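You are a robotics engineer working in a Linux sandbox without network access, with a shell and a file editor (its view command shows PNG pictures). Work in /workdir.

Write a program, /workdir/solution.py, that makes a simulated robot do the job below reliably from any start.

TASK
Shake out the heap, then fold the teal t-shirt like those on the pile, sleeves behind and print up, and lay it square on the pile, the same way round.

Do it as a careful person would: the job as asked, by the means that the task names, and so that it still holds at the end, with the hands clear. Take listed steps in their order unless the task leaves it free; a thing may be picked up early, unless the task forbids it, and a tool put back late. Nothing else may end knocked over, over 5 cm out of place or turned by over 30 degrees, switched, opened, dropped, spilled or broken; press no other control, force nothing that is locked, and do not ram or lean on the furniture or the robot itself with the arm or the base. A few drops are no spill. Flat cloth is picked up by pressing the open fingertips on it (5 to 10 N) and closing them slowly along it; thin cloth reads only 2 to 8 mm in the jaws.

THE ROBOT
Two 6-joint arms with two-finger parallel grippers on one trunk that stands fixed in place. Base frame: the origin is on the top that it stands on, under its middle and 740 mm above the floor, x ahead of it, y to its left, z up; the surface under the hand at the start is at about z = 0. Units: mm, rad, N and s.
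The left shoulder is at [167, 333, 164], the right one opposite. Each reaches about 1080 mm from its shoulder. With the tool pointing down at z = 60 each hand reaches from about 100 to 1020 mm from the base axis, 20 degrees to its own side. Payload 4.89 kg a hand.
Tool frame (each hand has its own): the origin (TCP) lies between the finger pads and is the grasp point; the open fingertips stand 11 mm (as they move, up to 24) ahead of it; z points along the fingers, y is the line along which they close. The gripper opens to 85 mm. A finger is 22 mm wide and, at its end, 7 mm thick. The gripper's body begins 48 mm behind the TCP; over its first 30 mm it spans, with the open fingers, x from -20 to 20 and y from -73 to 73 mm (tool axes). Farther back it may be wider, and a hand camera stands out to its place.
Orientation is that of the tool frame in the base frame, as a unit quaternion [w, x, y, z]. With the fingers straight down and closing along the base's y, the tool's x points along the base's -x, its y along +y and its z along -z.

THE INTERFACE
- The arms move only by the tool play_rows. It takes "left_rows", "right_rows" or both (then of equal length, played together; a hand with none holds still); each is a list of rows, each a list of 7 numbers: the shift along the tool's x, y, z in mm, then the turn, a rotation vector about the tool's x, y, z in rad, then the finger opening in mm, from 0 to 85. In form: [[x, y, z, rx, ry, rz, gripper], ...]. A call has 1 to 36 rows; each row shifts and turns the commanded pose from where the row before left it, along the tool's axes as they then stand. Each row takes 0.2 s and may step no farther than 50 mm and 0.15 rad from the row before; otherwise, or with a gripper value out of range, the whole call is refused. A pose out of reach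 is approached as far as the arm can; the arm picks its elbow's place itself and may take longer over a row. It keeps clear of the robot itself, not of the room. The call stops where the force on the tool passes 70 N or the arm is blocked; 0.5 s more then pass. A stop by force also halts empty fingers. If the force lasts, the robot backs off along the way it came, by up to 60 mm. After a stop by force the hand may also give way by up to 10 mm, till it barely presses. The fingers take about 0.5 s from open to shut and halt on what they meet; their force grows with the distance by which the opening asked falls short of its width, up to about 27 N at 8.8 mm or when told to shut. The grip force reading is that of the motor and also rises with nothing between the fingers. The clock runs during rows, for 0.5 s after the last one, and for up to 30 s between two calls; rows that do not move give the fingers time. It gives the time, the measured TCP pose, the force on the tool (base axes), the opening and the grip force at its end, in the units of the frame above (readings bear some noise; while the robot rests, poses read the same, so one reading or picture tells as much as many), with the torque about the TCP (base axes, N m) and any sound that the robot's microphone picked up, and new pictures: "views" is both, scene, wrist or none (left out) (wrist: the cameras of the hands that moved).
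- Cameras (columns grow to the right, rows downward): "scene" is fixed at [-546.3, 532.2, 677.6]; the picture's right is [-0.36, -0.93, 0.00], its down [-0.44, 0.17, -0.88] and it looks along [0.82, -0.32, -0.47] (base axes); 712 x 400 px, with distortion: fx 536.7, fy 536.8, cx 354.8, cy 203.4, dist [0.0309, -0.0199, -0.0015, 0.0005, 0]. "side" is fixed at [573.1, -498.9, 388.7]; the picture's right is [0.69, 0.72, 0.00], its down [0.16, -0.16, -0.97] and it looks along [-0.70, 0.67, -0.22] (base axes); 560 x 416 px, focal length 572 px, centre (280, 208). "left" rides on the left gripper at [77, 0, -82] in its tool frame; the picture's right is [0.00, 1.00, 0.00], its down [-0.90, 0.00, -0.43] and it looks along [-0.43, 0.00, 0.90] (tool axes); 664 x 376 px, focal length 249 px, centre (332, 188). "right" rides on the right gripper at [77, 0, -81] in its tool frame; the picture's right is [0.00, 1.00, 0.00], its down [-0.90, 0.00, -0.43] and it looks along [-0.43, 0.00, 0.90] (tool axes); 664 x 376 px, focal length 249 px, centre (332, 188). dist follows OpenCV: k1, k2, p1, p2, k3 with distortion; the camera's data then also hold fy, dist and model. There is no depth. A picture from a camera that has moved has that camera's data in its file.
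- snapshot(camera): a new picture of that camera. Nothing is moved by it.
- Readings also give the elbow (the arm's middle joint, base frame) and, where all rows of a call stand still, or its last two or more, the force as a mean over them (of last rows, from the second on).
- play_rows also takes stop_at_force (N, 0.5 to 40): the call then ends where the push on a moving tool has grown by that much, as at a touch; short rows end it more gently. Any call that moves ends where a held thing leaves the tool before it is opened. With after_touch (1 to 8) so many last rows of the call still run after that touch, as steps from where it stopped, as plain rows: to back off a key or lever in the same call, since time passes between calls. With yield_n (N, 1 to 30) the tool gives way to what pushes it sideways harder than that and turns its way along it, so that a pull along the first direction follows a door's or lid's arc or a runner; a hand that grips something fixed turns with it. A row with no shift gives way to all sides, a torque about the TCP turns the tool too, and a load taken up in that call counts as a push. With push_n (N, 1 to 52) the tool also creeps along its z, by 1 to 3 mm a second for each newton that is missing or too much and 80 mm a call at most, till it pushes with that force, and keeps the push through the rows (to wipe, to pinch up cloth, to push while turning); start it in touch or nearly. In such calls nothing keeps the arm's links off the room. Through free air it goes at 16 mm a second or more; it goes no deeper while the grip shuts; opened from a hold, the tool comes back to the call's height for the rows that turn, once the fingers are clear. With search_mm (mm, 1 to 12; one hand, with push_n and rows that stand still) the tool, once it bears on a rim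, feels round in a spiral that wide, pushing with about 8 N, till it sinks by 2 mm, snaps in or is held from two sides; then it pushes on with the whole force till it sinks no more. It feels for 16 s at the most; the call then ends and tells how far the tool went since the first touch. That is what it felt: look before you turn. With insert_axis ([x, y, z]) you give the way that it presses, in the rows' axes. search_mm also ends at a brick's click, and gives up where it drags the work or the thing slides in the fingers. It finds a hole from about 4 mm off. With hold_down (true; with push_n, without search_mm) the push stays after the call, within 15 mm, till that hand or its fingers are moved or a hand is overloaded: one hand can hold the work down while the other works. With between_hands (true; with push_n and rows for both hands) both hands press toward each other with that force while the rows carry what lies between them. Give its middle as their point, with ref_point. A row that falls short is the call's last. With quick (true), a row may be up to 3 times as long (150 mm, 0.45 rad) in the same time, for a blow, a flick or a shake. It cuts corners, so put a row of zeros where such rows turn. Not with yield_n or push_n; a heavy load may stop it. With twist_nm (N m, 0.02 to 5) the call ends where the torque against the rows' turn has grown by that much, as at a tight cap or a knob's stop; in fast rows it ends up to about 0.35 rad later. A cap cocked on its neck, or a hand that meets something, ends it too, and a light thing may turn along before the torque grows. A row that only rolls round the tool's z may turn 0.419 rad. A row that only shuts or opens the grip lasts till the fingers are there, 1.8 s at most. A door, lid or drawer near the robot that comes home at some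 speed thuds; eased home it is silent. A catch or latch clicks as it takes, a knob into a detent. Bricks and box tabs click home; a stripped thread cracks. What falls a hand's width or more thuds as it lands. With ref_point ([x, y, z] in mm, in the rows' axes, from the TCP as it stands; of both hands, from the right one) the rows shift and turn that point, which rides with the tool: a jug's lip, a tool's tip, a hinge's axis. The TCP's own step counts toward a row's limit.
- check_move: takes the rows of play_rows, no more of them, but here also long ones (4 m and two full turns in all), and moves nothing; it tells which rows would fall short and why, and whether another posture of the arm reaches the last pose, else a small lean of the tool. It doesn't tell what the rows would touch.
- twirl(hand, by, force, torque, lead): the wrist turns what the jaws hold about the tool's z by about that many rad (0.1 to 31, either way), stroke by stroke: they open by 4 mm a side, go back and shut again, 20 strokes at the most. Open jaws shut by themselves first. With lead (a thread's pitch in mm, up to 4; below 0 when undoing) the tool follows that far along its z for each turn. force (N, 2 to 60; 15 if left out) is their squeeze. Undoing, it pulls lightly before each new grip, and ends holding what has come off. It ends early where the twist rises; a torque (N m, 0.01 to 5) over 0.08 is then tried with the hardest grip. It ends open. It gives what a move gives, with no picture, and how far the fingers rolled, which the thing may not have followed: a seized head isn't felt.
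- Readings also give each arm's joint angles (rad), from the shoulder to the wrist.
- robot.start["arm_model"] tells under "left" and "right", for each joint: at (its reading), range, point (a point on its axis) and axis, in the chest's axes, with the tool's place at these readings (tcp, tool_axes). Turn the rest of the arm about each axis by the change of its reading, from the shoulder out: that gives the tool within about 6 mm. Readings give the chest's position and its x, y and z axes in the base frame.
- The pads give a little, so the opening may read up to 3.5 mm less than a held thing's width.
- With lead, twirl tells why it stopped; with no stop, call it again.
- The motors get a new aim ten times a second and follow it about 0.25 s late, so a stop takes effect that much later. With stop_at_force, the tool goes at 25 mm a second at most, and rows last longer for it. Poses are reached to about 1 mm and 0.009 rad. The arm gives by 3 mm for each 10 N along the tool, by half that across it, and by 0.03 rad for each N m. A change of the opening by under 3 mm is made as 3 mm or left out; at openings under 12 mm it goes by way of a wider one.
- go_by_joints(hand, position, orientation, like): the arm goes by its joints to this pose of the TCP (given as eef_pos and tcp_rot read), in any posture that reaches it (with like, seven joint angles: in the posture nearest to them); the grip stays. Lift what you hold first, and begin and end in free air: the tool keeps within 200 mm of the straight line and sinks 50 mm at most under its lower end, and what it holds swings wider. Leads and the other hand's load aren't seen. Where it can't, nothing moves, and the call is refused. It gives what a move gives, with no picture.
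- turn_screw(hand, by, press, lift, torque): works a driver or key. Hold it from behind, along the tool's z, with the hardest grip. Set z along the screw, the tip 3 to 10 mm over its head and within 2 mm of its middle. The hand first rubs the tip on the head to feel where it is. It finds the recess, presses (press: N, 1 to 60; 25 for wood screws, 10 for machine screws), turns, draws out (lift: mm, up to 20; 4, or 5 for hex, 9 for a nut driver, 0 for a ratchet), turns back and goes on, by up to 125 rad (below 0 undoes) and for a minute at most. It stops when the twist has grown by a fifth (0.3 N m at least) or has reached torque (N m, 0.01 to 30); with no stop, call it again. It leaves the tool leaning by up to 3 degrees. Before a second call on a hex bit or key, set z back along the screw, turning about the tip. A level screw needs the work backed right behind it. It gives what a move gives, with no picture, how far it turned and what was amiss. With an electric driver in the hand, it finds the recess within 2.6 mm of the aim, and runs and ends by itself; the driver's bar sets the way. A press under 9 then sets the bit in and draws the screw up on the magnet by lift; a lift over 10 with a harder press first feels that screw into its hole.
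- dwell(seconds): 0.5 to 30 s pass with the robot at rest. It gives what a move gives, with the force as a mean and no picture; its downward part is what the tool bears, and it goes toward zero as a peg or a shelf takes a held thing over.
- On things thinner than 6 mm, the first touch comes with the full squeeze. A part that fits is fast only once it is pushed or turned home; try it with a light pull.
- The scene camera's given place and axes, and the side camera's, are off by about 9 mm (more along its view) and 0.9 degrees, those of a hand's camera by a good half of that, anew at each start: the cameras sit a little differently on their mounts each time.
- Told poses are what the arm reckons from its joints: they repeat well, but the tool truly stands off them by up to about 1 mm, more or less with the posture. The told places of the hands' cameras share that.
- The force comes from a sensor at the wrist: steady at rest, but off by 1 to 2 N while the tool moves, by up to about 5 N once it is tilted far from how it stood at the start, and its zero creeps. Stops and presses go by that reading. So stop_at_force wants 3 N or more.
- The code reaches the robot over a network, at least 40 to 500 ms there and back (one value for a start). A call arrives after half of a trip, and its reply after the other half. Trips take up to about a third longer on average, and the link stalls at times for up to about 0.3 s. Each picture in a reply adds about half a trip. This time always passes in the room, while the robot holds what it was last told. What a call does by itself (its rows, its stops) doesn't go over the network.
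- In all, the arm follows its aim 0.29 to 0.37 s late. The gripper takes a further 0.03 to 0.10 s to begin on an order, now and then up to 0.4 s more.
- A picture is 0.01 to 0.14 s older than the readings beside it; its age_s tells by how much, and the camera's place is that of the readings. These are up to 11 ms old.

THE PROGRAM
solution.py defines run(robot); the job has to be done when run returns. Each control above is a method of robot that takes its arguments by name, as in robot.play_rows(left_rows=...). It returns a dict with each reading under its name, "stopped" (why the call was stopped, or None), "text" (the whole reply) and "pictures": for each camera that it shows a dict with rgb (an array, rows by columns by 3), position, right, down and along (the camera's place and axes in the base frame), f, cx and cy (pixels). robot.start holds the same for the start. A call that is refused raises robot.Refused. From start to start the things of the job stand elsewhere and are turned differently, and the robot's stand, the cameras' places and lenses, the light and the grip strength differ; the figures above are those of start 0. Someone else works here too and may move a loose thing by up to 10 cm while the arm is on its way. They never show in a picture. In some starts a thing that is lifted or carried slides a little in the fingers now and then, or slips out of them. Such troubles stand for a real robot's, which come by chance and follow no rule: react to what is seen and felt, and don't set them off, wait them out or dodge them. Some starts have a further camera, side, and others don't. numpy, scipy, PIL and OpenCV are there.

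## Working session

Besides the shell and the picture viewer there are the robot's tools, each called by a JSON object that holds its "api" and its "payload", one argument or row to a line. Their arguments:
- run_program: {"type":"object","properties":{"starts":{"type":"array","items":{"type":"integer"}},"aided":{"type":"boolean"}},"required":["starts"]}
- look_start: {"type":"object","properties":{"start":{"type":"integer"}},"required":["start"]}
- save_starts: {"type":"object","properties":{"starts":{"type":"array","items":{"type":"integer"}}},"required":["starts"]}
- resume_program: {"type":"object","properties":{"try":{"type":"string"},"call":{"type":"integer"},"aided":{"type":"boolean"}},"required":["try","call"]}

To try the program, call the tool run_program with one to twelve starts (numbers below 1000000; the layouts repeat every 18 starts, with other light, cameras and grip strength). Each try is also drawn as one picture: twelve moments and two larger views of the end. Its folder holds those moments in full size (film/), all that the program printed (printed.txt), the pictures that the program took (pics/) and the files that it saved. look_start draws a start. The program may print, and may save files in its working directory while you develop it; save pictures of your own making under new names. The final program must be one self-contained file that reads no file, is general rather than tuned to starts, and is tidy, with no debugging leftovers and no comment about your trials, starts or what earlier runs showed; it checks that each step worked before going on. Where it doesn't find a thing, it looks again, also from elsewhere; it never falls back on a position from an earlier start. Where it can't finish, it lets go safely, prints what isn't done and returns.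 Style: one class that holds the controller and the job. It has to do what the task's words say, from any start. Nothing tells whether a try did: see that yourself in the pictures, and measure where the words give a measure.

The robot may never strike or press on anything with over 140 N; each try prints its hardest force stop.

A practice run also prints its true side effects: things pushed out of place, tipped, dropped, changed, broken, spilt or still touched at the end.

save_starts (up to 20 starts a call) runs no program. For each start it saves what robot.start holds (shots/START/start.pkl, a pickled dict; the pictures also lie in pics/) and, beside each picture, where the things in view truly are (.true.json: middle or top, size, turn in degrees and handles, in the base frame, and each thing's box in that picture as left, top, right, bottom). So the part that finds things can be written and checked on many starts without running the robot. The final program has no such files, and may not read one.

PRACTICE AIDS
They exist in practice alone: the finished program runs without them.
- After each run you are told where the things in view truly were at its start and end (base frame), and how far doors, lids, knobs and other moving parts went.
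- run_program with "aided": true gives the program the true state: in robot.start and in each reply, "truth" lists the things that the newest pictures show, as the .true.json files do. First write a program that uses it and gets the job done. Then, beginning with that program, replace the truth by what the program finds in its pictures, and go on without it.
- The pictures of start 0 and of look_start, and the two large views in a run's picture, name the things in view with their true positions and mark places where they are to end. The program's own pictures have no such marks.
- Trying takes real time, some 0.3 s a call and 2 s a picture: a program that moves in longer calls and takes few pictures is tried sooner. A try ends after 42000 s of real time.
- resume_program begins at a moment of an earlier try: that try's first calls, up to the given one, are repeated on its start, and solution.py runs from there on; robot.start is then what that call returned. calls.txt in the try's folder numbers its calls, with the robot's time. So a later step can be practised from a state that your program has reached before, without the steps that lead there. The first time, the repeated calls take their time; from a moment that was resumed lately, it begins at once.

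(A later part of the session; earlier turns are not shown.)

```bash
cd /workdir; cat dev/b_see.py
```

```text
    # ------------------------------------------------------------------ cameras

    def picture(self, hand):
        """The hand camera's newest picture, with its place corrected for the way it sits on its mount."""
        raw = self.state["pictures"][hand]
        axes = np.column_stack([raw["right"], raw["down"], raw["along"]])
        return SimpleNamespace(hand=hand, rgb=raw["rgb"], f=raw["f"], centre=np.array([raw["cx"], raw["cy"]]),
                               place=np.array(raw["position"], float) + axes @ self.mount[hand][:3],
                               axes=axes @ Rotation.from_rotvec(self.mount[hand][3:]).as_matrix())

    def photograph(self, goals):
        """Moves the open hands to these poses, or as near as there is room, and takes their pictures."""
        goals = self.ease({h: [[*goals[h], 85.0] if h in goals else self.rest(h)] for h in HANDS})
        self.travel({h: goals[h][0] for h in HANDS}, views="wrist")
        for hand in HANDS:
            if hand not in self.state["pictures"]:
                self.state["pictures"][hand] = self.robot.snapshot(camera=hand)["pictures"][hand]
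        return {h: self.picture(h) for h in HANDS}

    @staticmethod
    def past_fingers(u, v):
        """Whether these directions of a hand camera pass its open fingers."""
        return (v < 0.12) | ((np.abs(u) < 0.26) & (v < 0.6)) | (v < 0.12 + 0.6 * (np.abs(u) - 0.64))

    def features(self, picture):
        grey = cv2.cvtColor(picture.rgb, cv2.COLOR_RGB2GRAY).astype(np.float32)
        grey = (255 * np.sqrt(grey / np.percentile(grey, 97)).clip(0, 1)).astype(np.uint8)
        points, marks = cv2.SIFT_create(0, 4, 0.012, 12, 1.4, True).detectAndCompute(grey, None)
        uv = (np.array([p.pt for p in points]) + 0.5 - picture.centre) / picture.f
        keep = self.past_fingers(uv[:, 0], uv[:, 1] + 0.03)
        rays = np.column_stack([uv, np.ones(len(uv))])[keep]
        return SimpleNamespace(rays=rays / np.linalg.norm(rays, axis=1, keepdims=True),
                               marks=np.sqrt(marks / marks.sum(1, keepdims=True))[keep],
                               sizes=np.array([p.size for p in points])[keep])

    @staticmethod
    def meeting(a, ray_a, b, ray_b):
        """By what angle two rays miss each other, how far along each they come closest, and their angle's sine."""
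        normal = np.cross(ray_a, ray_b)
        sine = np.maximum(np.linalg.norm(normal, axis=-1), 1e-6)
        far_a, far_b = ((np.cross(b - a, ray) * normal).sum(-1) / sine ** 2 for ray in (ray_b, ray_a))
        return ((b - a) * normal).sum(-1) / sine / np.maximum(np.hypot(far_a, far_b), 1), far_a, far_b, sine

    def calibrate(self, pictures):
        """Finds how the hand cameras sit on their mounts, from the marks that several pictures share."""
        found, matches = [self.features(p) for p in pictures], []
        for i, j in itertools.combinations(range(len(pictures)), 2):
            a, b = found[i], found[j]
            ray_a, ray_b = (a.rays @ pictures[i].axes.T)[:, None], (b.rays @ pictures[j].axes.T)[None]
            miss, far_a, far_b, sine = self.meeting(pictures[i].place, ray_a, pictures[j].place, ray_b)
            point = pictures[i].place + far_a[..., None] * ray_a
            likely = (np.abs(miss) < 0.04) & (np.minimum(far_a, far_b) > 100) & (np.maximum(far_a, far_b) < 1100)
            likely &= (sine > 0.15) & (point[..., Z] > -40) & ((point[..., Z] < 170) | (point[..., Y] > self.shelf))
            likely &= np.minimum(*(apart(point, self.base[h]) for h in HANDS)) > 130
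            likely &= np.abs(np.log(np.abs(a.sizes[:, None] * far_a / (b.sizes * far_b + 1e-9)) + 1e-9)) < 0.43
            unlike = np.where(likely, np.sqrt(np.maximum(2 - 2 * a.marks @ b.marks.T, 0)), 2)
            best, two = unlike.argmin(1), np.partition(unlike, 1, axis=1)
            sure = (unlike.argmin(0)[best] == np.arange(len(best))) & (two[:, 0] < np.minimum(0.42, 0.8 * two[:, 1]))
            matches += [(i, j, *a.rays[p], *b.rays[best[p]], np.hypot(a.sizes[p], b.sizes[best[p]])) for p in np.flatnonzero(sure)]
        if len(matches) < 60:
            return
        matches = np.array(matches)
        i, j = matches[:, :2].T.astype(int)
        places, axes = np.array([p.place for p in pictures]), np.array([p.axes for p in pictures])
        owner, usual = [HANDS.index(p.hand) for p in pictures], np.array([4.5] * 3 + [0.008] * 3)

        def misses(guess):
            mount = (guess.reshape(2, 6) * usual)[owner]
            turned = axes @ Rotation.from_rotvec(mount[:, 3:]).as_matrix()
            moved = places + np.einsum("nij,nj->ni", axes, mount[:, :3])
            miss = self.meeting(moved[i], np.einsum("nij,nj->ni", turned[i], matches[:, 2:5]),
                                moved[j], np.einsum("nij,nj->ni", turned[j], matches[:, 5:8]))[0]
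            return miss / np.hypot(0.0012, 0.00018 * matches[:, 8])

        guess = np.zeros(12)
        for tolerance in np.geomspace(18, 2, 12):
            weights = 1 / (1 + (misses(guess) / tolerance) ** 2)
            guess = least_squares(lambda g: np.r_[misses(g) * weights, g], guess, max_nfev=5).x
        self.mount = dict(zip(HANDS, guess.reshape(2, 6) * usual))
        for picture in pictures:
            picture.place = picture.place + picture.axes @ self.mount[picture.hand][:3]
            picture.axes = picture.axes @ Rotation.from_rotvec(self.mount[picture.hand][3:]).as_matrix()

    def plan_view(self, picture, z):
        """The picture spread over the grid at height z, white-balanced on the table, and where it is valid."""
        local = (np.stack([GRID_X, GRID_Y, np.full_like(GRID_X, z)], -1) - picture.place) @ picture.axes
        uv = local[..., :2] / np.maximum(local[..., 2:], 1.0)
        pixel = (picture.centre + picture.f * uv - 0.5).astype(np.float32)
        valid = (pixel > 0).all(-1) & (pixel < np.array(picture.rgb.shape[1::-1]) - 1).all(-1)
        valid &= self.past_fingers(uv[..., 0], uv[..., 1])
        view = cv2.remap(cv2.GaussianBlur(picture.rgb.astype(np.float32), (0, 0), 0.6), pixel, None, cv2.INTER_LINEAR)
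        sample = view[valid & (GRID_X > 100) & (GRID_X < 720) & (np.abs(GRID_Y) < 470)][::7]
        grey = sample[np.ptp(sample, axis=1) < 0.3 * sample.max(1)]
        return view / np.maximum(np.median(grey if len(grey) > 200 else sample, axis=0), 1), valid

    @staticmethod
    def colours(view):
        """How teal and how warm (the print's orange and yellow) each cell is, from 0 to 1."""
        r, g, b = np.moveaxis(view, -1, 0)
        teal = np.clip((g - r) / (g + r + 0.06) / 0.27, 0, 1) * (b < 1.16 * g + 0.02)
        warm = np.clip(((r - b) / (r + b + 0.06) - 0.1) / 0.3, 0, 1) * (r > 0.55)
        return teal, warm

    def merge(self, pictures, z=2.0, skip_pile=False):
        """What these pictures together show at height z: cloth, the print's warm colours, and the colour of each cell."""
        total, layers = 0, 0
        for picture in pictures:
            view, valid = self.plan_view(picture, z)
            if skip_pile:
                rim = self.box(self.pile, 14)
                shade = picture.place[:2] + (rim - picture.place[:2]) * (picture.place[Z] - z) / (picture.place[Z] - self.pile.top)
                valid &= ~self.filled(np.vstack([rim, shade]))
            teal, warm = self.colours(view)
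            weight = valid / (apart(np.stack([GRID_X, GRID_Y], -1), picture.place) ** 2 + 250.0 ** 2) ** 2 * 1e11
            total, layers = total + weight, layers + np.dstack([np.maximum(teal, warm), warm, view]) * weight[..., None]
        mean = layers / np.maximum(total, 1e-9)[..., None]
        table = (GRID_X > 20) & (GRID_X < self.wall) & (GRID_Y < 590) & (GRID_Y > -580)
        return SimpleNamespace(cloth=(mean[..., 0] > 0.55) & table, warm=(mean[..., 1] > 0.4) & table, seen=total > 0, colour=mean[..., 2:])

    # ------------------------------------------------------------------ shapes on the grid

    @staticmethod
    def index(points):
        return np.round((np.asarray(points)[..., :2] - [GRID_X[0, 0], GRID_Y[0, 0]]) / CELL).astype(int)

    def lookup(self, grid, points):
        index = self.index(points).clip(0, np.array(grid.shape) - 1)
        return grid[index[..., 0], index[..., 1]]

    def filled(self, points):
        hull = cv2.convexHull(self.index(points)[:, ::-1].astype(np.int32))
        return cv2.fillConvexPoly(np.zeros(GRID_X.shape, np.uint8), hull, 1) > 0

    @staticmethod
    def box(shape, margin=0.0):
        return np.array([shape.centre + i * (shape.length / 2 + margin) * shape.axis + j * (shape.width / 2 + margin) * across(shape.axis)
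                         for i, j in ((1, 1), (1, -1), (-1, -1), (-1, 1))])

    @staticmethod
    def blobs(mask, least=4000.0):
        mask = cv2.morphologyEx(mask.astype(np.uint8), cv2.MORPH_OPEN, cv2.getStructuringElement(cv2.MORPH_CROSS, (3, 3)))
        mask = cv2.morphologyEx(mask, cv2.MORPH_CLOSE, np.ones((3, 3), np.uint8))
        contours = cv2.findContours(mask, cv2.RETR_EXTERNAL, cv2.CHAIN_APPROX_NONE)[0]
        found = [cv2.drawContours(np.zeros_like(mask), [c], 0, 1, -1) > 0 for c in contours if cv2.contourArea(c) * CELL ** 2 > least]
        return sorted(found, key=lambda blob: -blob.sum())

    @staticmethod
    def cells(mask):
        return np.column_stack([GRID_X[mask], GRID_Y[mask]])

    @staticmethod
    def distance(mask):
        """How far each cell is from the mask (mm)."""
        return CELL * np.minimum(cv2.distanceTransform((~mask).astype(np.uint8), cv2.DIST_L2, 5), 999)

    @staticmethod
    def outline(mask):
        contours = cv2.findContours(mask.astype(np.uint8), cv2.RETR_EXTERNAL, cv2.CHAIN_APPROX_NONE)[0]
        return max(contours, key=len)[:, 0, ::-1] * CELL + [GRID_X[0, 0], GRID_Y[0, 0]]

    def corners(self, mask, radius=36.0):
        """The outline's jutting points, each with its outward direction and the share of cloth round it."""
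        rim, inside = self.outline(mask), self.cells(mask)
        disc = cv2.getStructuringElement(cv2.MORPH_ELLIPSE, (2 * int(radius / CELL) + 1,) * 2).astype(np.float32)
        share = self.lookup(cv2.filter2D(mask.astype(np.float32), -1, disc / disc.sum()), rim)
        found = []
        for i in np.argsort(share):
            if share[i] < 0.44 and all(apart(rim[i], corner.point) > 45 for corner in found):
                outward = unit(rim[i] - inside[apart(inside, rim[i]) < 45].mean(0))
                found.append(SimpleNamespace(point=rim[i], outward=outward, share=share[i]))
        return found

    def rectangle(self, mask, towards):
        """The rectangle that the mask fills, with its axis as near to `towards` as it goes."""
        points = self.cells(mask)
        angle = wrap(cv2.minAreaRect(points.astype(np.float32))[2], bearing(towards), 90)
        axis = heading(angle)
        (back, front), (right, left) = (np.percentile(points @ way, (1.5, 98.5)) for way in (axis, across(axis)))
        length, width = (front - back) / 0.97, (left - right) / 0.97
        return SimpleNamespace(centre=axis * (back + front) / 2 + across(axis) * (left + right) / 2, axis=axis,
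                               length=length, width=width, fill=len(points) * CELL ** 2 / (length * width))

    # ------------------------------------------------------------------ the workplace

    def survey(self):
        """Looks over the table from several sides: sets the cameras right and finds the wall, the pile and other things."""
        stations = [((380, 280, 490, 0, -20, 0), (380, -150, 490, 0, -20, 0)),
                    ((330, 330, 330, -80, 0, 0), (430, -60, 300, -100, 0, 0)),
                    ((480, 200, 400, -165, 10, 0), (480, -220, 330, -150, 0, 0)),
                    ((430, 160, 260, -100, 0, 15), (360, -280, 400, 60, 0, 0)),
                    ((400, 200, 330, 80, 0, 0), (520, -130, 300, 165, 0, 0)),
                    ((450, 300, 490, 0, -9, 0), (450, -200, 490, 0, -9, 0))]
        views = [self.photograph(dict(zip(HANDS, station))) for station in stations]
        self.calibrate([picture for view in views for picture in view.values()])
        self.wall = self.find_wall(views[-1].values())
        self.find_clutter(views[-1]["left"])
        self.find_pile([views[0], views[-1]])

    def find_wall(self, pictures):
        """Where the table ends ahead: the nearest line across it at which the colour changes."""
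        changes = []
        for picture in pictures:
            view, valid = self.plan_view(picture, 0.0)
            strip = np.abs(GRID_Y[0] - picture.place[Y]) < 140
            shade = np.median(np.log(view[:, strip] + 0.02), axis=1)
            step = np.abs(shade[6:] - shade[:-6]).sum(1) + 4 * np.abs((shade[6:] - shade[:-6]) @ [1, 0, -1])
            changes.append(step * valid[3:-3, strip].all(1))
        change = np.min(changes, 0) * (GRID_X[3:-3, 0] > 640)
        return GRID_X[3 + np.argmax(change > 0.6 * change.max()), 0] if change.max() > 0.12 else 730.0

    def find_clutter(self, picture):
        """Marks the table as taken from the first sharp edge on its left side outward."""
        view, valid = self.plan_view(picture, 55.0)
        shade = cv2.GaussianBlur(np.log(view.mean(-1) + 0.05).astype(np.float32), (0, 0), 1.3)
        slope = np.hypot(*np.gradient(shade))
        cloth = self.distance(np.maximum(*self.colours(view)) > 0.7) < 30
        edges = (slope > 0.035) & (self.distance(~valid) > 8) & ~cloth & (GRID_Y > 150) & (GRID_X < self.wall - 70)
        _, labels, stats, _ = cv2.connectedComponentsWithStats(edges.astype(np.uint8))
        edges &= stats[:, 2:4].max(1)[labels] * CELL > 50
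        self.clutter = np.maximum.accumulate(edges | (GRID_Y > 600), axis=1)
        nearest = np.argmax(valid.any(1)) + 12
        self.clutter[:nearest] |= self.clutter[nearest]

    def find_pile(self, views):
        """Finds the squarest printed block of cloth in these pairs of pictures, and measures it from above."""
        best, choice = 0.0, None
        for view in views:
            plan = self.merge([view["right"]], 60.0)
            for blob in self.blobs(plan.cloth, 25000):
                score = self.rectangle(blob, (1, 0)).fill + 0.2 * ((plan.warm & blob).sum() > 250)
                if score > best + 0.03:
                    best, choice = score, self.cells(blob).mean(0)
        if choice is None or not self.measure_pile(choice):
            raise Trouble("the pile can't be made out")

    def view_block(self, near):
        """The printed block of cloth near this place, measured from above, or None if no print shows there."""
        pictures = self.photograph({"right": (near[X] + 115, near[Y], 420, 0, -18, 0),
                                    "left": (near[X] + 115, near[Y] + 330, 420, 0, -18, -14)})
        close, rays = self.distance(self.filled(np.array([near]))) < 250, []
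        for picture in pictures.values():
            plan = self.merge([picture], 60.0)
            blob = max(self.blobs(plan.cloth & close) or [close], key=lambda b: (b & (self.distance(~close) > 150)).sum())
            if (plan.warm & blob).sum() < 150:
                return None
            rays += [picture.place, unit(np.array([*self.cells(plan.warm & blob).mean(0), 60.0]) - picture.place)]
        mark = rays[0] + self.meeting(*rays)[1] * rays[1]
        plan = self.merge([pictures["right"]], mark[Z] - 8)
        blob = min(self.blobs(plan.cloth) or [close], key=lambda b: self.lookup(self.distance(b), mark))
        block = self.rectangle(blob, self.cells(blob).mean(0) - mark[:2])
        block.top, block.mark, block.cells, block.printed = mark[Z], mark[:2], self.cells(blob), (plan.warm & blob).sum()
        return block

    def measure_pile(self, near):
        """Measures the pile from above; returns whether it showed as a clean block."""
        for _ in range(3):
            pile = self.view_block(near)
            if pile and apart(pile.centre, near) < 45 and pile.fill > 0.85:
                self.pile, self.clutter_top = pile, max(pile.top, 60.0)
                self.free = self.distance(self.clutter | self.filled(self.box(pile, 6)))
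                return True
            near = pile.centre if pile else near + self.random.normal(0, 30, 2)
        return False
```

```bash
cd /workdir; cat dev/c_shirt.py; cat dev/dev.py dev/x1.py dev/build.sh
```

```text
    # ------------------------------------------------------------------ making out the shirt

    def look(self):
        """The loose shirt as it now lies on the table."""
        pictures = []
        for x, reach, lean in ((450, 140, -9), (340, 190, -24), (520, 300, -9)):
            pictures += self.photograph({h: (x, self.middle + reach * SIDE[h], 490, 0, lean, 0) for h in HANDS}).values()
            if len(pictures) == 2:
                self.follow_pile(pictures[-1])
            plan = self.merge(pictures, skip_pile=True)
            blobs = self.blobs(plan.cloth)
            unseen = ~plan.seen & ~self.filled(self.box(self.pile, 90))
            if blobs and (self.distance(unseen)[blobs[0]] < 5).sum() < 12:
                break
        if not blobs:
            raise Trouble("the shirt isn't to be seen")
        return self.describe(blobs[0], plan.colour)

    def follow_pile(self, picture):
        """Measures the pile anew if the picture shows that it has been moved."""
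        plan = self.merge([picture], self.pile.top)
        bare = plan.seen & self.filled(self.box(self.pile, -12)) & ~np.any([plan.cloth, *self.blobs(plan.cloth)], axis=0)
        if bare.sum() * CELL ** 2 > 1200 and self.measure_pile(self.pile.centre):
            self.choose_site()

    def describe(self, mask, colour):
        depth = cv2.GaussianBlur(self.distance(mask) - self.distance(~mask), (0, 0), 1.5)
        slope = np.gradient(depth)
        red, teal = colour[..., 0], colour[..., 1:].mean(-1) + 0.02
        ink = (red > np.median(red[mask]) + 0.3) & (depth < -12)
        shade = np.log(teal / np.median(teal[mask])).clip(-0.4, 0.15) * (self.distance(ink) > 3)
        return SimpleNamespace(mask=mask, rim=self.outline(mask), cells=self.cells(mask), area=mask.sum() * CELL ** 2,
                               ink=self.cells(ink), shade=shade, corners=self.corners(mask),
                               depth=depth, normal=(slope[0] + 1j * slope[1]) / np.maximum(np.hypot(*slope), 1e-6))

    @staticmethod
    def local(shirt, points):
        """Points as distance down from the neck's top and sideways from the middle line."""
        return (points - shirt.top) @ np.column_stack([shirt.down, across(shirt.down)])

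    @staticmethod
    def world(shirt, points):
        return shirt.top + np.asarray(points) @ np.array([shirt.down, across(shirt.down)])

    def landmark(self, shirt, which, side):
        return self.world(shirt, OUTLINE[which] * [1, side])

    @staticmethod
    def pattern(runs):
        """Points and normals, as complex numbers, along runs (side, first, last) of the flat shirt's outline."""
        points, normals = [], []
        for side, first, last in runs:
            for a, b in zip(OUTLINE[first:last], OUTLINE[first + 1:last + 1]):
                count = max(int(apart(a, b) / 9), 2)
                points += list((a + np.outer((np.arange(count) + 0.5) / count, b - a)) * [1, side])
                normals += [across(unit(b - a)) * [1, side]] * count
        return np.array(points) @ [1, 1j], np.array(normals) @ [1, 1j]

    def agreement(self, view, pattern, places, tolerance=7.0):
        """How much of the pattern lies on the cloth's outline at each place [x, y, turn], from 0 to 1."""
        turn = np.exp(1j * np.radians(places[:, 2:]))
        points = places[:, :1] + 1j * places[:, 1:2] + turn * pattern[0]
        points = np.stack([points.real, points.imag], -1)
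        facing = np.maximum((self.lookup(view.normal, points) / (turn * pattern[1])).real, 0)
        return (np.exp(-(self.lookup(view.depth, points) / tolerance) ** 2) * facing ** 4).mean(1)

    def match(self, view, runs, anchor, places):
        """The shirt's frame in which these runs fit the cloth's outline best, given rough places of one point."""
        points, normals = self.pattern(runs)
        steps, best = np.array(list(itertools.product((-1, 0, 1), repeat=3))), np.array(places, float)
        turn = 60 / np.abs(points - complex(*anchor)).mean()
        for size in (7, 5, 3.5, 2.5, 1.5, 1, 1):
            tries = (best[:, None] + steps * size * [1, 1, turn]).reshape(-1, 3)
            scores = self.agreement(view, (points - complex(*anchor), normals), tries, max(7, 2 * size))
            best = tries[np.argsort(-scores)[:4]]
        down = heading(best[0, 2])
        return SimpleNamespace(top=best[0, :2] - anchor[0] * down - anchor[1] * across(down), down=down, score=scores.max())

    def find_sleeves(self, view):
        """The sleeves that lie flat, best first, each as the shirt's frame that it implies."""
        found = []
        for side, corner in itertools.product((1, -1), view.corners):
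            places = [(*corner.point, bearing(corner.outward) - 100 * side + swing) for swing in (-15, 0, 15)]
            sleeve = self.match(view, [(side, SHOULDER, WAIST)], OUTLINE[CUFF] * [1, side], places)
            if sleeve.score > 0.7 and apart(corner.point, self.landmark(sleeve, CUFF, side)) < 30:
                sleeve.side, sleeve.cuff = side, corner
                found.append(sleeve)
        return sorted(found, key=lambda sleeve: -sleeve.score)

    def find_hem(self, view):
        """The shirt's frame by the two corners that look most like the hem's: a body apart, between straight edges."""
        off_rim, found = np.abs(view.depth), []
        for a, b in itertools.permutations(view.corners, 2):
            span, body, middle = apart(a.point, b.point), across(unit(b.point - a.point)), (a.point + b.point) / 2
            if abs(span - WIDTH) > 60 or not self.lookup(view.mask, middle + np.outer([50, 110, 170], body)).all():
                continue
            misfit = self.lookup(off_rim, np.linspace(a.point, b.point, 15)).mean() + abs(span - WIDTH + 5) / 8
            for corner in (a, b):
                misfit += min(self.lookup(off_rim, corner.point + np.outer(np.arange(20, 200, 15), heading(bearing(body) + swing))).mean()
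                              + abs(swing) / 4 for swing in range(-24, 25, 3))
            rank = misfit + 6 * (self.was_held(a) + self.was_held(b)) * (view.area < 140000)
            found.append(SimpleNamespace(top=middle + LENGTH * body, down=-body, corners={1: b, -1: a}, misfit=misfit, rank=rank))
        return min((hem for hem in found if hem.misfit < 28), key=lambda hem: hem.rank, default=None)

    def find_shirt(self, view, guesses):
        """The frame in which the flat shirt's whole outline fits the cloth best."""
        middle = np.array([LENGTH / 2, 0])
        return self.match(view, [(side, NAPE, HEM_MIDDLE) for side in (1, -1)], middle,
                          [(*self.world(guess, middle), bearing(guess.down)) for guess in guesses])

    def misfit(self, view, shirt, left=300.0, right=300.0, length=LENGTH):
        """By how much (mm²) the cloth falls short of the shirt's outline, folded in to these limits, and exceeds it."""
        outline = np.vstack([OUTLINE, OUTLINE[::-1] * [1, -1]])
        flat = cv2.fillPoly(np.zeros(GRID_X.shape, np.uint8), [self.index(self.world(shirt, outline))[:, ::-1].astype(np.int32)], 1) > 0
        flat &= self.filled(self.world(shirt, [(-10, left), (length + 1, left), (length + 1, -right), (-10, -right)]))
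        missing = self.local(shirt, self.cells(flat & (view.depth > 8)))
        beyond = self.local(shirt, self.cells(view.mask & (self.distance(flat) > 12)))
        return SimpleNamespace(missing=len(missing) * CELL ** 2, missing_middle=(np.abs(missing[:, 1]) < 130).sum() * CELL ** 2,
                               excess=((beyond[:, 0] > 0) | (np.abs(beyond[:, 1]) > min(left, right))).sum() * CELL ** 2)

    def find_cuffs(self, view, shirt):
        """The outline's two points that lie farthest out to the sides, at the shoulders' end of the shirt."""
        u, v = self.local(shirt, view.rim).T
        return {side: self.rim_point(view, view.rim[(side * v - 0.15 * u - 0.5 * np.maximum(u - 220, 0)).argmax()]) for side in (1, -1)}

    def find_flap(self, view, shirt):
        """The flap that the shoulders form when a shirt has hung by its cuffs, or None if they aren't turned over so.

        It gives two points of the crease, and two of the flap's edge if that shows as a dark line on top.
        """
        crease = {side: self.reach(view, shirt, np.array([300, 90 * side]), np.array([-1, 0])) for side in (1, -1)}
        depths = [point[0] for point in crease.values()]
        if min(depths) < 70 or max(depths) > 195 or np.ptp(depths) > 45:
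            return None
        edges, contrasts = {}, []
        for side, (depth, middle) in crease.items():
            lines = np.array(list(itertools.product(np.arange(2 * depth - 60, 2 * depth - 4, 2), np.arange(0.2, 0.7, 0.06))))
            out = np.arange(-16, 50, 2.0)
            points = np.stack(np.broadcast_arrays(lines[:, :1] - lines[:, 1:] * out, middle + side * out), -1)
            line, *beyond = (self.lookup(view.shade, self.world(shirt, points + [gap, 0])).mean(1) for gap in (0, 8, 13, 18))
            contrast = np.min(beyond, 0) - line
            edges[side] = self.world(shirt, (lines[contrast.argmax(), 0], middle))
            contrasts.append(contrast.max())
        return SimpleNamespace(crease={side: self.world(shirt, point) for side, point in crease.items()}, edges=edges,
                               on_top=np.mean(contrasts) > 0.075, contrasts=contrasts)

    def print_up(self, view, shirt):
        """Whether some of the print shows where it would on a shirt that lies on its back."""
        u, v = self.local(shirt, view.ink).T
        return ((u > 150) & (u < 300) & (np.abs(v) < 120)).sum() > 15

    def was_held(self, corner):
        return any(apart(corner.point, place) < 60 for place in self.held)

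    def rim_point(self, view, point):
        """The outline where it comes nearest to the point, and the way out from there."""
        edge = view.rim[apart(view.rim, point).argmin()]
        return SimpleNamespace(point=edge, outward=unit(edge - view.cells[apart(view.cells, edge) < 45].mean(0)))

    def corner_near(self, view, point, within):
        corners = [corner for corner in view.corners if apart(corner.point, point) < within]
        return min(corners, key=lambda c: apart(c.point, point) + 250 * c.share, default=None)

    def reach(self, view, shirt, point, way, width=8.0):
        """Where the cloth ends on the line through a point along `way`; all three in the shirt's frame."""
        offset = self.local(shirt, view.cells) - point
        band = offset[np.abs(offset @ across(way)) < width] @ way
        if len(band) < 20:
            raise Trouble("the cloth doesn't lie where it should")
        return point + (np.sort(band)[-int(width / CELL)] + CELL / 2) * np.array(way)


# =========================== development only ===========================
import os, time, pickle, traceback, glob
START = int(os.getcwd().split('start')[-1].split('_')[0]) if 'start' in os.getcwd() else -1
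def log(*a):
    with open('log.txt','a') as f: print(*[np.round(x,1).tolist() if isinstance(x,(np.ndarray,float)) else x for x in a],file=f)
class Dev(ShirtFolder):
    T0=time.time(); k=0
    def __init__(self,robot):
        super().__init__(robot); self.label=''; self.last=[]; self.marks=[]; self.story=[]
    def truth(self):
        for t in self.state.get('truth',[]):
            if t['name']=='teal t-shirt': return t
    def send(self,**call):
        super().send(**call); L=self.state
        log('#%d t=%.1f w=%d'%(self.robot._n-1,L['time_s'],time.time()-self.T0),(L['stopped'] or '').split(';')[0][:40],*[f"{h[0]}:{self.pose(h)[:6].round(1).tolist()} F{L[h+'_ft_force']} M{L[h+'_torque']} g{L[h+'_grip_width']}".replace(', ',',').replace('.0,',',') for h in HANDS],*[l[:140] for l in L['text'].split('\n') if 'reach' in l or 'sound' in l or 'leant' in l])
        t=self.truth()
        if t: log('   T',*[str(np.round(x).astype(int).tolist()).replace(', ',',') for x in (t['own_corners'],t['neck'])],t['lies_open'],t['top_z'])
    def photograph(self,goals):
        p=super().photograph(goals); self.last+=list(p.values()); return p
    def dump(self,label,**extra):
        self.k+=1
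        pics=[dict(rgb=p.rgb,position=p.place,right=p.axes[:,0],down=p.axes[:,1],along=p.axes[:,2],f=p.f,cx=p.centre[0],cy=p.centre[1]) for p in self.last[-6:]]
        keep={k:v for k,v in vars(self).items() if k not in ('robot','state','last','free','clutter','seen')}; keep['clutter']=np.packbits(self.clutter)
        pickle.dump(dict(pics=pics,truth=self.state.get('truth'),call=self.robot._n-1,label=label,self=keep,**extra),open('look%02d.pkl'%self.k,'wb')); log('dump',self.k,label); self.last=[]
    def note(self,**extra):
        f='look%02d.pkl'%self.k
        if os.path.exists(f):
            d=pickle.load(open(f,'rb'))
            for k,v in extra.items(): d[k]=d.get(k,[])+v
            pickle.dump(d,open(f,'wb'))
    def restore(self,f):
        d=pickle.load(open(f,'rb')); vars(self).update(d['self']); self.clutter=np.unpackbits(self.clutter)[:GRID_X.size].reshape(GRID_X.shape)>0
        self.free=self.distance(self.clutter|self.filled(self.box(self.pile,6))); return d
    def look(self):
        self.last=[]; v=super().look(); self.dump(self.label,mask=np.packbits(v.mask),ink=v.ink); t=self.truth() or {}
        log('LOOK area',v.area,'open',t.get('lies_open'),'top',t.get('top_z'),'ink',len(v.ink)); return v
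    def pinch(self,plan,*a,**k):
        log('PINCH',*[(h,p.round().astype(int).tolist()) for h,p in plan.grasps.items()]); self.note(marks=[p[:2] for p in plan.grasps.values()]); super().pinch(plan,*a,**k)
    def recover(self,t):
        log('TROUBLE',str(t) if isinstance(t,Trouble) else traceback.format_exc()); print('T:',str(t)[:24],end='|'); self.label+='!'; self.story.append('!'); self.held=[]; self.let_go()
    def find_hem(self,v):
        h=super().find_hem(v); log('hem',h and (round(h.misfit),h.top.round().tolist(),round(bearing(h.down)))); return h
    def find_sleeves(self,v):
        s=super().find_sleeves(v); log('sleeves',[(x.side,round(x.score,2),x.cuff.point.tolist()) for x in s]); return s
    def find_shirt(self,v,g):
        s=super().find_shirt(v,g); log('shirt',s.top,round(bearing(s.down)),round(s.score,2))
        if s.score>0.45: self.note(lines=[self.world(s,np.vstack([OUTLINE,OUTLINE[::-1]*[1,-1]]))])
        self.frame=s; return s
    def misfit(self,v,s,**k):
        o=super().misfit(v,s,**k); log('misfit',list(k),o.missing,o.missing_middle,o.excess)
        if k: log('edges',*[[round(self.reach(v,s,np.array([u,0]),np.array([0,side]))[1]) for u in (40,120,200,350,450) if u<k.get('length',500)] for side in (1,-1)])
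        if 'length' in k:
            b=self.rectangle(v.mask,s.down); t=self.truth(); log('block',b.length,b.width,round(b.fill,2),*([self.local(s,np.array(t['own_corners'])[:,:2]),self.local(s,np.array(t['neck'][:2])),t['top_z']] if t else []))
        return o
    def find_flap(self,v,h):
        f=super().find_flap(v,h); log('flap',f and (np.round(f.contrasts,2).tolist(),[self.local(h,p).round().tolist() for p in (*f.crease.values(),*f.edges.values())]),'up',self.print_up(v,h)); return f
    def lay_track(self,ends,go,length,*a):
        t=super().lay_track(ends,go,length,*a); self.ran=round(apart(t['left'][0],t['left'][-1])); log('run',self.ran,'of',round(length)); return t
    def permitted(self,t):
        ok=super().permitted(t)
        if not ok: log('NOT PERMITTED')
        return ok
    def choose_site(J):
        super().choose_site(); p=J.pile; log('pile',p.centre,bearing(p.axis),p.length,p.width,p.top,'wall',J.wall,'site',J.site.top,bearing(J.site.down),'middle',J.middle)
    def placing(self):
        self.last=[]; o=super().placing(); self.dump('end',lines=[self.box(self.pile)])
        log('placing',*([round(o.rise,1),round(o.overhang,1),round(o.printed,2),o.shift] if o else ['none'])); return o
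    def closeup(J,tag):
        p=J.pile; J.last=[]
        e=p.centre-95*p.axis+(p.width/2)*across(p.axis)
        pics=J.photograph({"right": (p.centre[X] + 50, p.centre[Y]-10, 260, 0, -14, 0),"left": (e[X] + 100, e[Y] + 120, 80, -10, 0, -40)})
        for h,q in pics.items(): cv2.imwrite(f'{tag}_{h}.png',q.rgb[...,::-1])
        t=J.truth(); P=SimpleNamespace(top=p.centre,down=p.axis)
        if t: log('END',tag,'top',t['top_z'],'corners',J.local(P,np.array(t['corners'])[:,:2]),[c[2] for c in t['corners']],'hem',J.local(P,np.array(t['own_corners'])[:2,:2]),'neck',J.local(P,np.array(t['neck'][:2])),t['neck'][2])
def _wrap(name,short):
    def f(self,*a,**k):
        log('>>',name); self.label=short; r=getattr(ShirtFolder,name)(self,*a,**k)
        if r is not False: self.story.append(short)
        return r
    setattr(Dev,name,f)
for _n,_s in (('draw_out','shake'),('open_further','open'),('lay_by_cuffs','cuffs'),('lay_by_diagonal','diag'),('unfold','unfold'),('fold_side','fold'),('fold_half','half'),('put_on_pile','pile')): _wrap(_n,_s)
PATIENCE=290; HEM_AIM=-11; IRON=(38,48)[START%2]; IRON_Z=(17,14)[START//2%2]
def run(robot):
    J=Dev(robot)
    try:
        u=J.work(); log('RESULT',u); print(str(u)[-40:],end=' ')
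        if not u: J.closeup('a')
        J.park()
    except Exception: log(traceback.format_exc()); print('CRASH')
    print(*J.story)
cd /workdir; cat dev/a_arm.py dev/b_see.py dev/c_shirt.py dev/d_job.py dev/dev.py dev/$1.py > solution.py
```

```bash
cd /workdir; cat dev/d_job.py
```

```text
    # ------------------------------------------------------------------ shaking out and spreading

    def shake(self, hands):
        high = {h: self.pose(h) for h in hands}
        self.play({h: [self.vary(high[h], (0, 0, dz)) for dz in (-115, 0, -115, 0)] for h in hands}, step=149, check=False)
        self.check_hold(hands)

    def shake_out(self, view):
        """Shakes out a bunched shirt by the corner that juts out most."""
        centre = view.cells.mean(0)
        corners = sorted(view.corners, key=lambda c: c.share - 0.0012 * apart(c.point, centre) + 0.01 * self.random.normal())
        rim = [self.rim_point(view, point) for point in view.rim[::max(len(view.rim) // 8, 1)]]
        self.draw_out([self.corner_spot(corner, 17, 45) for corner in corners + rim])

    def draw_out(self, spots):
        """Lifts the shirt at the first of these spots that is in reach, shakes it and draws it out across the table."""

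        def sequel(shut, spot_of):
            (hand, grasp), = shut.items()
            side = SIDE[hand]
            yaw = grasp[YAW] + 0.6 * wrap(90 * side - bearing(spot_of[hand].outward))
            return {hand: [self.vary(grasp, (0, 0, 60)), [max(grasp[X], 330), grasp[Y], 300, grasp[YAW], 0, 0, 0],
                           [430, self.middle - 130 * side, 570, yaw, 20, -20 * side, 0],
                           [470, self.middle - 230 * side, 540, yaw, 20, -25 * side, 0],
                           [520, self.middle + 150 * side, 70, yaw, 0, 0, 0], [530, self.middle + 200 * side, 22, yaw, 0, 0, 0]]}

        for spot in spots:
            plan = self.plan_grasp([spot], sequel)
            if plan:
                (hand, track), = plan.tracks.items()
                self.pinch(plan)
                self.play({hand: track[:3]}, step=90)
                self.shake([hand])
                self.play({hand: track[3:]}, step=70)
                self.held = [self.pose(hand)[:2]]
                self.release({hand: np.array([0.0, 8 * SIDE[hand]])})
                return
        raise Trouble("no corner of the heap is in reach")

    def lay_out(self, view, corners, end=None, go=(1.0, 0.0), length=470.0, sided=False):
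        """Lifts the shirt by two corners, shakes it and lays it down, drawing it along `go` till they are at `end`.

        If `sided`, the first corner comes to lie on the left of `go`. Returns False if this is out of reach.
        """
        spots, go = [self.corner_spot(corner) for corner in corners], np.array(go)
        end = np.array([min(self.wall - 65, 680), self.middle]) if end is None else end
        line = across(go) if go[X] > 0.5 else -across(go)
        start, span = (spots[0].point + spots[1].point) / 2, apart(spots[0].point, spots[1].point)
        centre = np.array([np.clip(end[X] - 240 * go[X], 400, 450), end[Y] - 160 * go[Y]])

        def sequel(shut, spot_of):
            first, last = wrap(bearing(spot_of["left"].point - spot_of["right"].point), 90), wrap(bearing(line), 90)
            if abs(first - 90) > 125 or (sided and spot_of["left" if go[X] > 0.5 else "right"] is not spots[0]):
                return None
            tracks = {h: [self.vary(shut[h], z=60)] for h in HANDS}
            for hand, grasp in shut.items():
                twist = 0.8 * wrap(first + 90 * (1 - SIDE[hand]) - bearing(spot_of[hand].outward))
                for part, z in ((0.15, 190), (0.4, 330), (0.7, 440), (1, 510)):
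                    place = start + (centre - start) * part + SIDE[hand] * span / 2 * heading(first + (last - first) * part)
                    tracks[hand].append([*place, z, grasp[YAW] + (last - first + twist) * part, *grasp[LEAN] * (1 - part), 0])
                tracks[hand].append([*(place + end - centre), 20, tracks[hand][-1][YAW], 0, 0, 0])
            return tracks

        plan = self.plan_grasp(spots, sequel)
        if plan is None:
            return False
        self.pinch(plan)
        self.play({h: track[:-1] for h, track in plan.tracks.items()}, step=80)
        self.check_hold(HANDS)
        span = self.stretch(line) - 9
        self.shake(HANDS)
        ends = {h: np.array([*(end + SIDE[h] * span / 2 * line), 12, plan.tracks[h][-1][YAW], 0, 0, 0]) for h in HANDS}
        self.play(self.lay_track(ends, go, length, 40), step=62)
        self.held = [self.pose(h)[:2] for h in HANDS]
        self.release({h: 14 * unit(go + 0.7 * SIDE[h] * line) for h in HANDS})
        return True

    def stretch(self, line):
        """Draws the hands apart till the cloth between them is taut, and returns how far apart they are."""
        now = self.poses()
        for reach in np.arange((620 - apart(now["left"], now["right"])) / 2, 5, -20):
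            tracks = {h: [self.vary(now[h], SIDE[h] * reach * line)] for h in HANDS}
            if self.clearance(self.complete(tracks)) > -5:
                self.play(tracks, step=10, turn=8, check=False, stop_at_force=3)
                break
        self.check_hold(HANDS)
        return apart(self.pose("left"), self.pose("right"))

    def lay_track(self, ends, go, length, drag, tail=70.0):
        """Waypoints that let hanging cloth down, bottom first, and draw it along `go` till the hands are at `ends`."""
        top, inward = min(self.pose(h)[Z] - ends[h][Z] for h in HANDS), unit(ends["right"][:2] - ends["left"][:2])
        for short, slack in sorted(itertools.product((0, 0.04, 0.08, 0.13, 0.2, 0.3, 0.45), (0, 12, 30, 60)), key=lambda pair: 250 * pair[0] + pair[1]):
            run = length + drag - length * short
            low = min(length + 3, run + 50, top)
            stations = [(run, top), (run, low)]
            stations += [(run + (tail - run) * part, low + (0.45 * tail - low) * part) for part in (0.3, 0.65, 1)] + [(0, 0)]
            tracks = {h: [self.vary(ends[h], (*(SIDE[h] * slack * inward - go * back), up)) for back, up in stations] for h in HANDS}
            for hand, track in tracks.items():
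                for pose in track[:-1]:
                    pose[:2] += SIDE[hand] * inward * max(210 - apart(pose, self.base[hand]), 0)
            tracks = self.ease(tracks)
            if self.clearance(self.complete(tracks)) > -3 and self.permitted(tracks):
                return tracks
        raise Trouble("no room to lay the shirt down")

    def open_further(self, view):
        """Lays the shirt out by the two corners that promise to open it most."""
        bunched, ranked = view.area < 80000, []
        for a, b in itertools.combinations(view.corners, 2):
            span = apart(a.point, b.point)
            share = ((view.cells - a.point) @ across(b.point - a.point) > 0).mean()
            score = min(span, 600 if bunched else 380) / 200 - 4 * (a.share + b.share) + 0.12 * self.random.normal()
            score -= 1.5 * (self.was_held(a) and self.was_held(b))
            score -= (1.0 if bunched else 4.0) * min(share, 1 - share) + 0.2 * (self.was_held(a) + self.was_held(b))
            if span > 170:
                ranked.append((score, a, b))
        if not any(self.lay_out(view, pair) for _, *pair in sorted(ranked, key=lambda entry: -entry[0])[:5]):
            self.shake_out(view)

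    def lay_by_diagonal(self, view, hem):
        """Hangs the shirt up by a cuff and the hem's opposite corner, so that the other sleeve falls free."""
        cuffs = self.find_cuffs(view, hem)
        sides = sorted(cuffs, key=lambda side: apart(cuffs[side].point, self.landmark(hem, CUFF, side)))
        return any(self.lay_out(view, [cuffs[side], hem.corners[-side]]) for side in sides)

    def lay_by_cuffs(self, view, cuffs, flip, face_up):
        """Hangs the shirt up by both cuffs and lays it down again; the flap comes on top if it is turned over as `flip` says.

        It goes to the site if it then lies on its front and the arms can turn it that far. Else it is laid
        crosswise, from where either hand can take either cuff.
        """
        middle = np.array([min(self.wall - 50, 720) - OUTLINE[CUFF, 1], self.middle])
        crosswise = [(middle + 135 * heading(angle), heading(angle), turn) for turn in (flip, not flip) for angle in (-90, 90)]
        if face_up == flip:
            straight = self.world(self.site, (138, 0)), -self.site.down, flip
        else:
            straight = np.array([min(self.wall - 145, 610), self.middle]), heading(0), flip
        return any(self.lay_out(view, [cuffs[1], cuffs[-1]][::1 if turn else -1], end, go, 365, sided=True)
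                   for end, go, turn in [straight] + crosswise)

    def lay_by_sleeve(self, view, sleeve):
        """Takes the shirt by the cuff of a flat sleeve and by whatever lies where the other cuff should."""
        place = self.landmark(sleeve, CUFF, -sleeve.side)
        cuffs = {sleeve.side: sleeve.cuff, -sleeve.side: self.corner_near(view, place, 130) or self.rim_point(view, place)}
        return apart(cuffs[1].point, cuffs[-1].point) > 300 and self.lay_by_cuffs(view, cuffs, True, self.print_up(view, sleeve))

    def unfold(self, flap):
        """Turns the flap of the shoulders, which lies on top of the body, forward onto the table."""
        down = across(unit(flap.crease[-1] - flap.crease[1]))
        spots, targets = [], []
        for side, edge in flap.edges.items():
            spot = self.edge_spot(edge, down, 1, 28, beyond=0.0, floor=3 * LAYER)
            spots.append(spot)
            targets.append(spot.point - down * (2 * (spot.point - flap.crease[side]) @ down + 15))
        return self.fold(spots, targets, 10)

    def improve(self, view):
        """Does the one thing that brings the shirt nearer to lying flat on its front at the site.

        Returns the shirt's frame if there is nothing left to do.
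        """
        sleeves, hem = self.find_sleeves(view), self.find_hem(view)
        if sleeves or hem:
            shirt = self.find_shirt(view, sleeves + [hem] * bool(hem))
            if self.lies_ready(view, shirt):
                return shirt
        if hem:
            cuffs, flap, face_up = self.find_cuffs(view, hem), self.find_flap(view, hem), self.print_up(view, hem)
            if min(side * self.local(hem, cuff.point)[1] for side, cuff in cuffs.items()) > 228:
                on_top = bool(flap and flap.on_top)
                if on_top and (face_up or self.at_site(hem)) and self.unfold(flap):
                    return None
                if self.lay_by_cuffs(view, cuffs, not on_top, face_up):
                    return None
        if any(self.lay_by_sleeve(view, sleeve) for sleeve in sleeves) or (hem and self.lay_by_diagonal(view, hem)):
            return None
        if view.area < 60000 and apart(view.rim[::8, None], view.rim).max() < 330 and len(self.held) != 1:
            return self.shake_out(view)
        return self.open_further(view)

    def at_site(self, shirt):
        return apart(self.world(shirt, (240, 0)), self.world(self.site, (240, 0))) < 60 and shirt.down @ self.site.down > 0.95

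    def lies_ready(self, view, shirt):
        off = self.misfit(view, shirt)
        flat = off.missing < 9000 and off.missing_middle < 1500 and off.excess < 3500
        return flat and self.at_site(shirt) and not self.print_up(view, shirt)

    def spread(self):
        """Works on the shirt till it lies smooth on its front at the site; returns how it then lies."""
        mishaps = 0
        while self.has_time() and mishaps < 5:
            try:
                view = self.look()
                shirt = self.improve(view)
                if shirt:
                    return view, shirt
                mishaps = 0
            except MISHAPS as trouble:
                mishaps += 1
                self.recover(trouble)
        raise Trouble("the shirt could not be spread out")

    def choose_site(self):
        """Picks where the shirt is to be folded: lengthwise, clear of the other things and within both hands' reach."""
        outline = np.array([np.multiply(point, [1, side]) for side in (1, -1) for point in (*OUTLINE[NECK:HEM + 1], (200, 250))])
        best = None
        for x, y, angle in itertools.product(range(130, 270, 10), range(-60, 300, 10), range(-32, 33, 4)):
            site = SimpleNamespace(top=np.array([x, y], float), down=heading(angle))
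            cost = (np.maximum(48 - self.lookup(self.free, self.world(site, outline)), 0) ** 2).sum() / 10
            cost += abs(angle) * 0.5 + max(230 - x, 0) ** 2 / 200
            for hand, other in (HANDS, HANDS[::-1]):
                cost += max(self.world(site, (LENGTH + 35, 262 * SIDE[hand]))[X] - self.wall + 35, 0) ** 2 / 25
                cost += max(apart(self.landmark(site, HEM, SIDE[hand]), self.base[other]) - 890, 0) ** 2 / 100
                cost += max(270 - apart(self.landmark(site, CUFF, SIDE[hand]), self.base[hand]), 0) ** 2 / 100
            if best is None or cost < best[0]:
                best = cost, site
        self.site = best[1]
        first, last = self.index((300, self.pile.centre[Y])), self.index((600, 0))
        self.middle = self.pile.centre[Y] + CELL * np.argmax(self.free[first[X]:last[X], first[Y]:].min(0))

    # ------------------------------------------------------------------ folding

    def take_edge(self, view, shirt, point, way, layers, depth):
        """The spot for taking the edge that is met from this point along `way`, both in the shirt's frame."""
        edge = self.reach(view, shirt, np.array(point, float), np.array(way, float))
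        return self.edge_spot(self.world(shirt, edge), self.world(shirt, way) - shirt.top, layers, depth)

    def fold(self, spots, targets, drop, lean=20.0):
        """Pinches at the two spots and carries each over, in an arch, to its target. Returns False if this is out of reach."""

        def sequel(shut, spot_of):
            tracks = {}
            for hand, grasp in shut.items():
                which = int(spot_of[hand] is spots[1])
                trip, away = targets[which] - spots[which].point, unit(spots[which].point - spots[1 - which].point)
                tracks[hand] = []
                for part, rise in ((0.04, 0.2), (0.27, 0.62), (0.5, 0.8), (0.73, 0.62), (0.93, 0.22), (1, 0)):
                    place = grasp[:2] + trip * part + 2 * away * min(1, 3 * rise)
                    z = grasp[Z] + 3 + (drop - 3 - grasp[Z]) * part + rise * np.linalg.norm(trip) / 2
                    tracks[hand].append([*place, z, grasp[YAW], *(grasp[LEAN] * (1 - part) - unit(trip) * lean * part), 0])
            return tracks

        plan = self.plan_grasp(spots, sequel)
        if plan is None:
            return False
        self.pinch(plan)
        self.play(plan.tracks, step=42, turn=12)
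        self.check_hold(HANDS)
        self.release({h: -16 * spot.outward for h, spot in plan.spot_of.items()})
        return True

    def fold_side(self, view, shirt, side):
        """Folds one side of the shirt, sleeve and all, onto its back."""
        u, v = (self.local(shirt, view.rim) * [1, side]).T
        cuff, corner = u[(v - 0.2 * u).argmax()], u[(v + 1.5 * u).argmax()]
        for below, above in ((14, 22), (36, 22), (14, 50), (58, 22), (40, 60)):
            spots = [self.take_edge(view, shirt, (at, 0), (0, side), 2, 26) for at in (cuff + below, corner - above)]
            places = [self.local(shirt, spot.point) for spot in spots]
            if self.fold(spots, [self.world(shirt, (u, side * (self.pile.width - 2) - v)) for u, v in places], 14):
                return True
        return False

    def end_spots(self, view, shirt, way, layers, depth):
        """Where to take the folded shirt at the two corners of its end towards `way`, down (1) or up (-1)."""
        u = np.percentile(way * self.local(shirt, view.cells)[:, 0], 80) * way
        sides = [self.reach(view, shirt, np.array([u, 0]), np.array([0, side]), 16)[1] - 24 * side for side in (1, -1)]
        return [self.take_edge(view, shirt, (u, v), (way, 0), layers, depth) for v in sides]

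    def fold_half(self, view, shirt):
        """Folds the hem up onto the shoulders."""
        spots = self.end_spots(view, shirt, 1, 4, 30)
        shoulders = self.end_spots(view, shirt, -1, 4, 30)
        return self.fold(spots, [self.world(shirt, (HEM_AIM + 30, self.local(shirt, spot.point)[1])) for spot in shoulders], 20)

    def persist(self, step, view, shirt, limits):
        """Does a step on the shirt, trying again as long as a failed try leaves it lying as it was."""
        for tries_left in (2, 1, 0):
            try:
                if step(view, shirt):
                    return
                raise Trouble("the shirt lies out of reach")
            except Trouble as trouble:
                self.recover(trouble)
                view = self.look()
                off = self.misfit(view, shirt, **limits)
                if not tries_left or off.missing_middle > 2500 or off.missing > 10000 or off.excess > 4000:
                    raise

    def fold_and_stack(self, view, shirt):
        """Folds both sides in and the hem up, checking the outline after each fold, and lays the shirt on the pile."""
        half, limits = self.pile.width / 2 + 3, {}
        for step, limit in ((partial(self.fold_side, side=1), {"left": half}), (partial(self.fold_side, side=-1), {"right": half}),
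                            (self.fold_half, {"length": LENGTH / 2 - 6})):
            self.persist(step, view, shirt, limits)
            view = self.look()
            limits.update(limit)
            off = self.misfit(view, shirt, **limits)
            if off.missing_middle > 3500 or off.excess > (4000 if len(limits) < 2 else 2000):
                raise Trouble("a fold has come out askew")
        self.measure_pile(self.pile.centre)
        self.persist(self.put_on_pile, view, shirt, limits)

    # ------------------------------------------------------------------ stacking

    def put_on_pile(self, view, shirt):
        """Lifts the folded shirt by its fold and lays it on the pile, print up. Returns False if this is out of reach."""
        pile = self.pile
        spots = self.end_spots(view, shirt, 1, 8, 36)
        block = self.rectangle(view.mask, shirt.down)
        start, span = (spots[0].point + spots[1].point) / 2, apart(spots[0].point, spots[1].point)
        inward, go = across(unit(spots[0].point - spots[1].point)), -pile.axis
        inset, aside = (block.centre - start) @ np.column_stack([inward, across(inward)])
        turn = wrap(bearing(go) + bearing(-block.axis) - 2 * bearing(inward))
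        turned = heading(bearing(inward) + turn)
        end, length = pile.centre + inset * turned - aside * across(turned), inset + block.length / 2
        high = pile.top + length + 45

        def sequel(shut, spot_of):
            first = wrap(bearing(spot_of["left"].point - spot_of["right"].point), 90)
            lifted, over = start + inward * length * 0.7, end - go * length * 0.6
            stations = [(start + inward * 12, 45, 0, 0), ((start + lifted) / 2, high * 0.55, 0, 0.3), (lifted, high, 0, 0.6),
                        ((lifted + over) / 2, high, 0.5, 0.8), (over, high, 1, 1), (end, pile.top + 20, 1, 1)]
            return {h: [[*(place + SIDE[h] * span / 2 * heading(first + turn * part)), z, grasp[YAW] + turn * part,
                         *(grasp[LEAN] * (1 - tilt) - 20 * go * tilt), 0] for place, z, part, tilt in stations]
                    for h, grasp in shut.items()}

        plan = self.plan_grasp(spots, sequel)
        if plan is None:
            return False
        self.pinch(plan)
        self.play({h: track[:3] for h, track in plan.tracks.items()}, step=55, turn=14)
        self.check_hold(HANDS)
        self.play({h: track[3:4] for h, track in plan.tracks.items()}, step=55, turn=14)
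        tracks = self.lay_track({h: np.array([*track[-1][:LEAN_X], *(-20 * go), 0]) for h, track in plan.tracks.items()}, go, length, 15, 45)
        self.play({h: track[:1] for h, track in tracks.items()}, step=55, turn=14)
        self.check_hold(HANDS)
        self.play({h: track[1:] for h, track in tracks.items()}, step=42, turn=12)
        self.smooth_off(go)
        return True

    def smooth_off(self, go):
        """Opens the fingers and strokes them off over the fold, which takes out the groove that they leave."""
        tracks = {}
        for hand, pose in self.poses().items():
            tracks[hand] = [self.vary(pose, go * way, self.pile.top + z, self.width(hand) + 22)
                            for way, z in ((4, 23), (10, IRON_Z + 2), (IRON * 0.5, IRON_Z), (IRON * 0.75, IRON_Z), (IRON, IRON_Z + 2), (IRON + 6, 65))]
            for waypoint, upright in zip(tracks[hand], (0.4, 0.8, 1, 1, 1, 1)):
                waypoint[LEAN] -= upright * min(pose[LEAN] @ go, 0) * go
        self.play(self.ease(tracks), step=45, turn=8, check=False)

    def placing(self):
        """How what now lies on top of the pile differs from the shirt that did before, or None if no print shows."""
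        pile, block = self.pile, self.view_block(self.pile.centre)
        if block is None:
            return None
        frame = SimpleNamespace(top=pile.centre, down=pile.axis)
        beyond = (np.abs(self.local(frame, block.cells)) - [pile.length / 2, pile.width / 2]).max(1)
        return SimpleNamespace(rise=block.top - pile.top, overhang=np.sort(beyond)[-15], printed=block.printed / pile.printed,
                               shift=self.local(frame, block.mark) - self.local(frame, pile.mark))

    def check_pile(self):
        top = self.placing()
        if top is None or top.rise < 5 or top.printed < 0.7:
            raise Trouble("the shirt doesn't lie on the pile with its print up")
        if top.overhang > 30 or np.abs(top.shift).max() > 30:
            raise Trouble("the shirt doesn't lie square on the pile")

    def clear_pile(self):
        """Draws the shirt off the pile if it lies there."""
        for way in (0, -70, 70):
            top = self.placing()
            if top and abs(top.rise) < 5 and top.overhang < 12 and np.abs(top.shift).max() < 6 and abs(top.printed - 1) < 0.12:
                return
            point = SimpleNamespace(point=self.pile.centre + way * self.pile.axis, outward=self.pile.axis)
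            try:
                self.draw_out([self.corner_spot(point, 0, 50, self.pile.top + 4)])
                return
            except Trouble as trouble:
                self.recover(trouble)

    # ------------------------------------------------------------------ the job

    def has_time(self):
        return self.state["time_s"] < PATIENCE

    def recover(self, trouble):
        print("Trying again:", trouble)
        self.held = []
        self.let_go()

    def work(self):
        """Does the job, beginning anew where a step has gone wrong; returns what isn't done, if anything."""
        undone = "the shirt isn't folded"
        for attempt in range(6):
            try:
                if self.site is None:
                    self.survey()
                    self.choose_site()
                elif attempt:
                    self.clear_pile()
                view, shirt = self.spread()
                self.fold_and_stack(view, shirt)
                self.check_pile()
                return None
            except MISHAPS as trouble:
                undone = f"the shirt doesn't lie folded on the pile ({trouble})"
                self.recover(trouble)
                if not self.has_time():
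                    break
        return undone

    def park(self):
        try:
            self.travel({h: track[0] for h, track in self.ease({h: [self.rest(h)] for h in HANDS}).items()})
        except Trouble as trouble:
            print("The hands stay where they are:", trouble)
```

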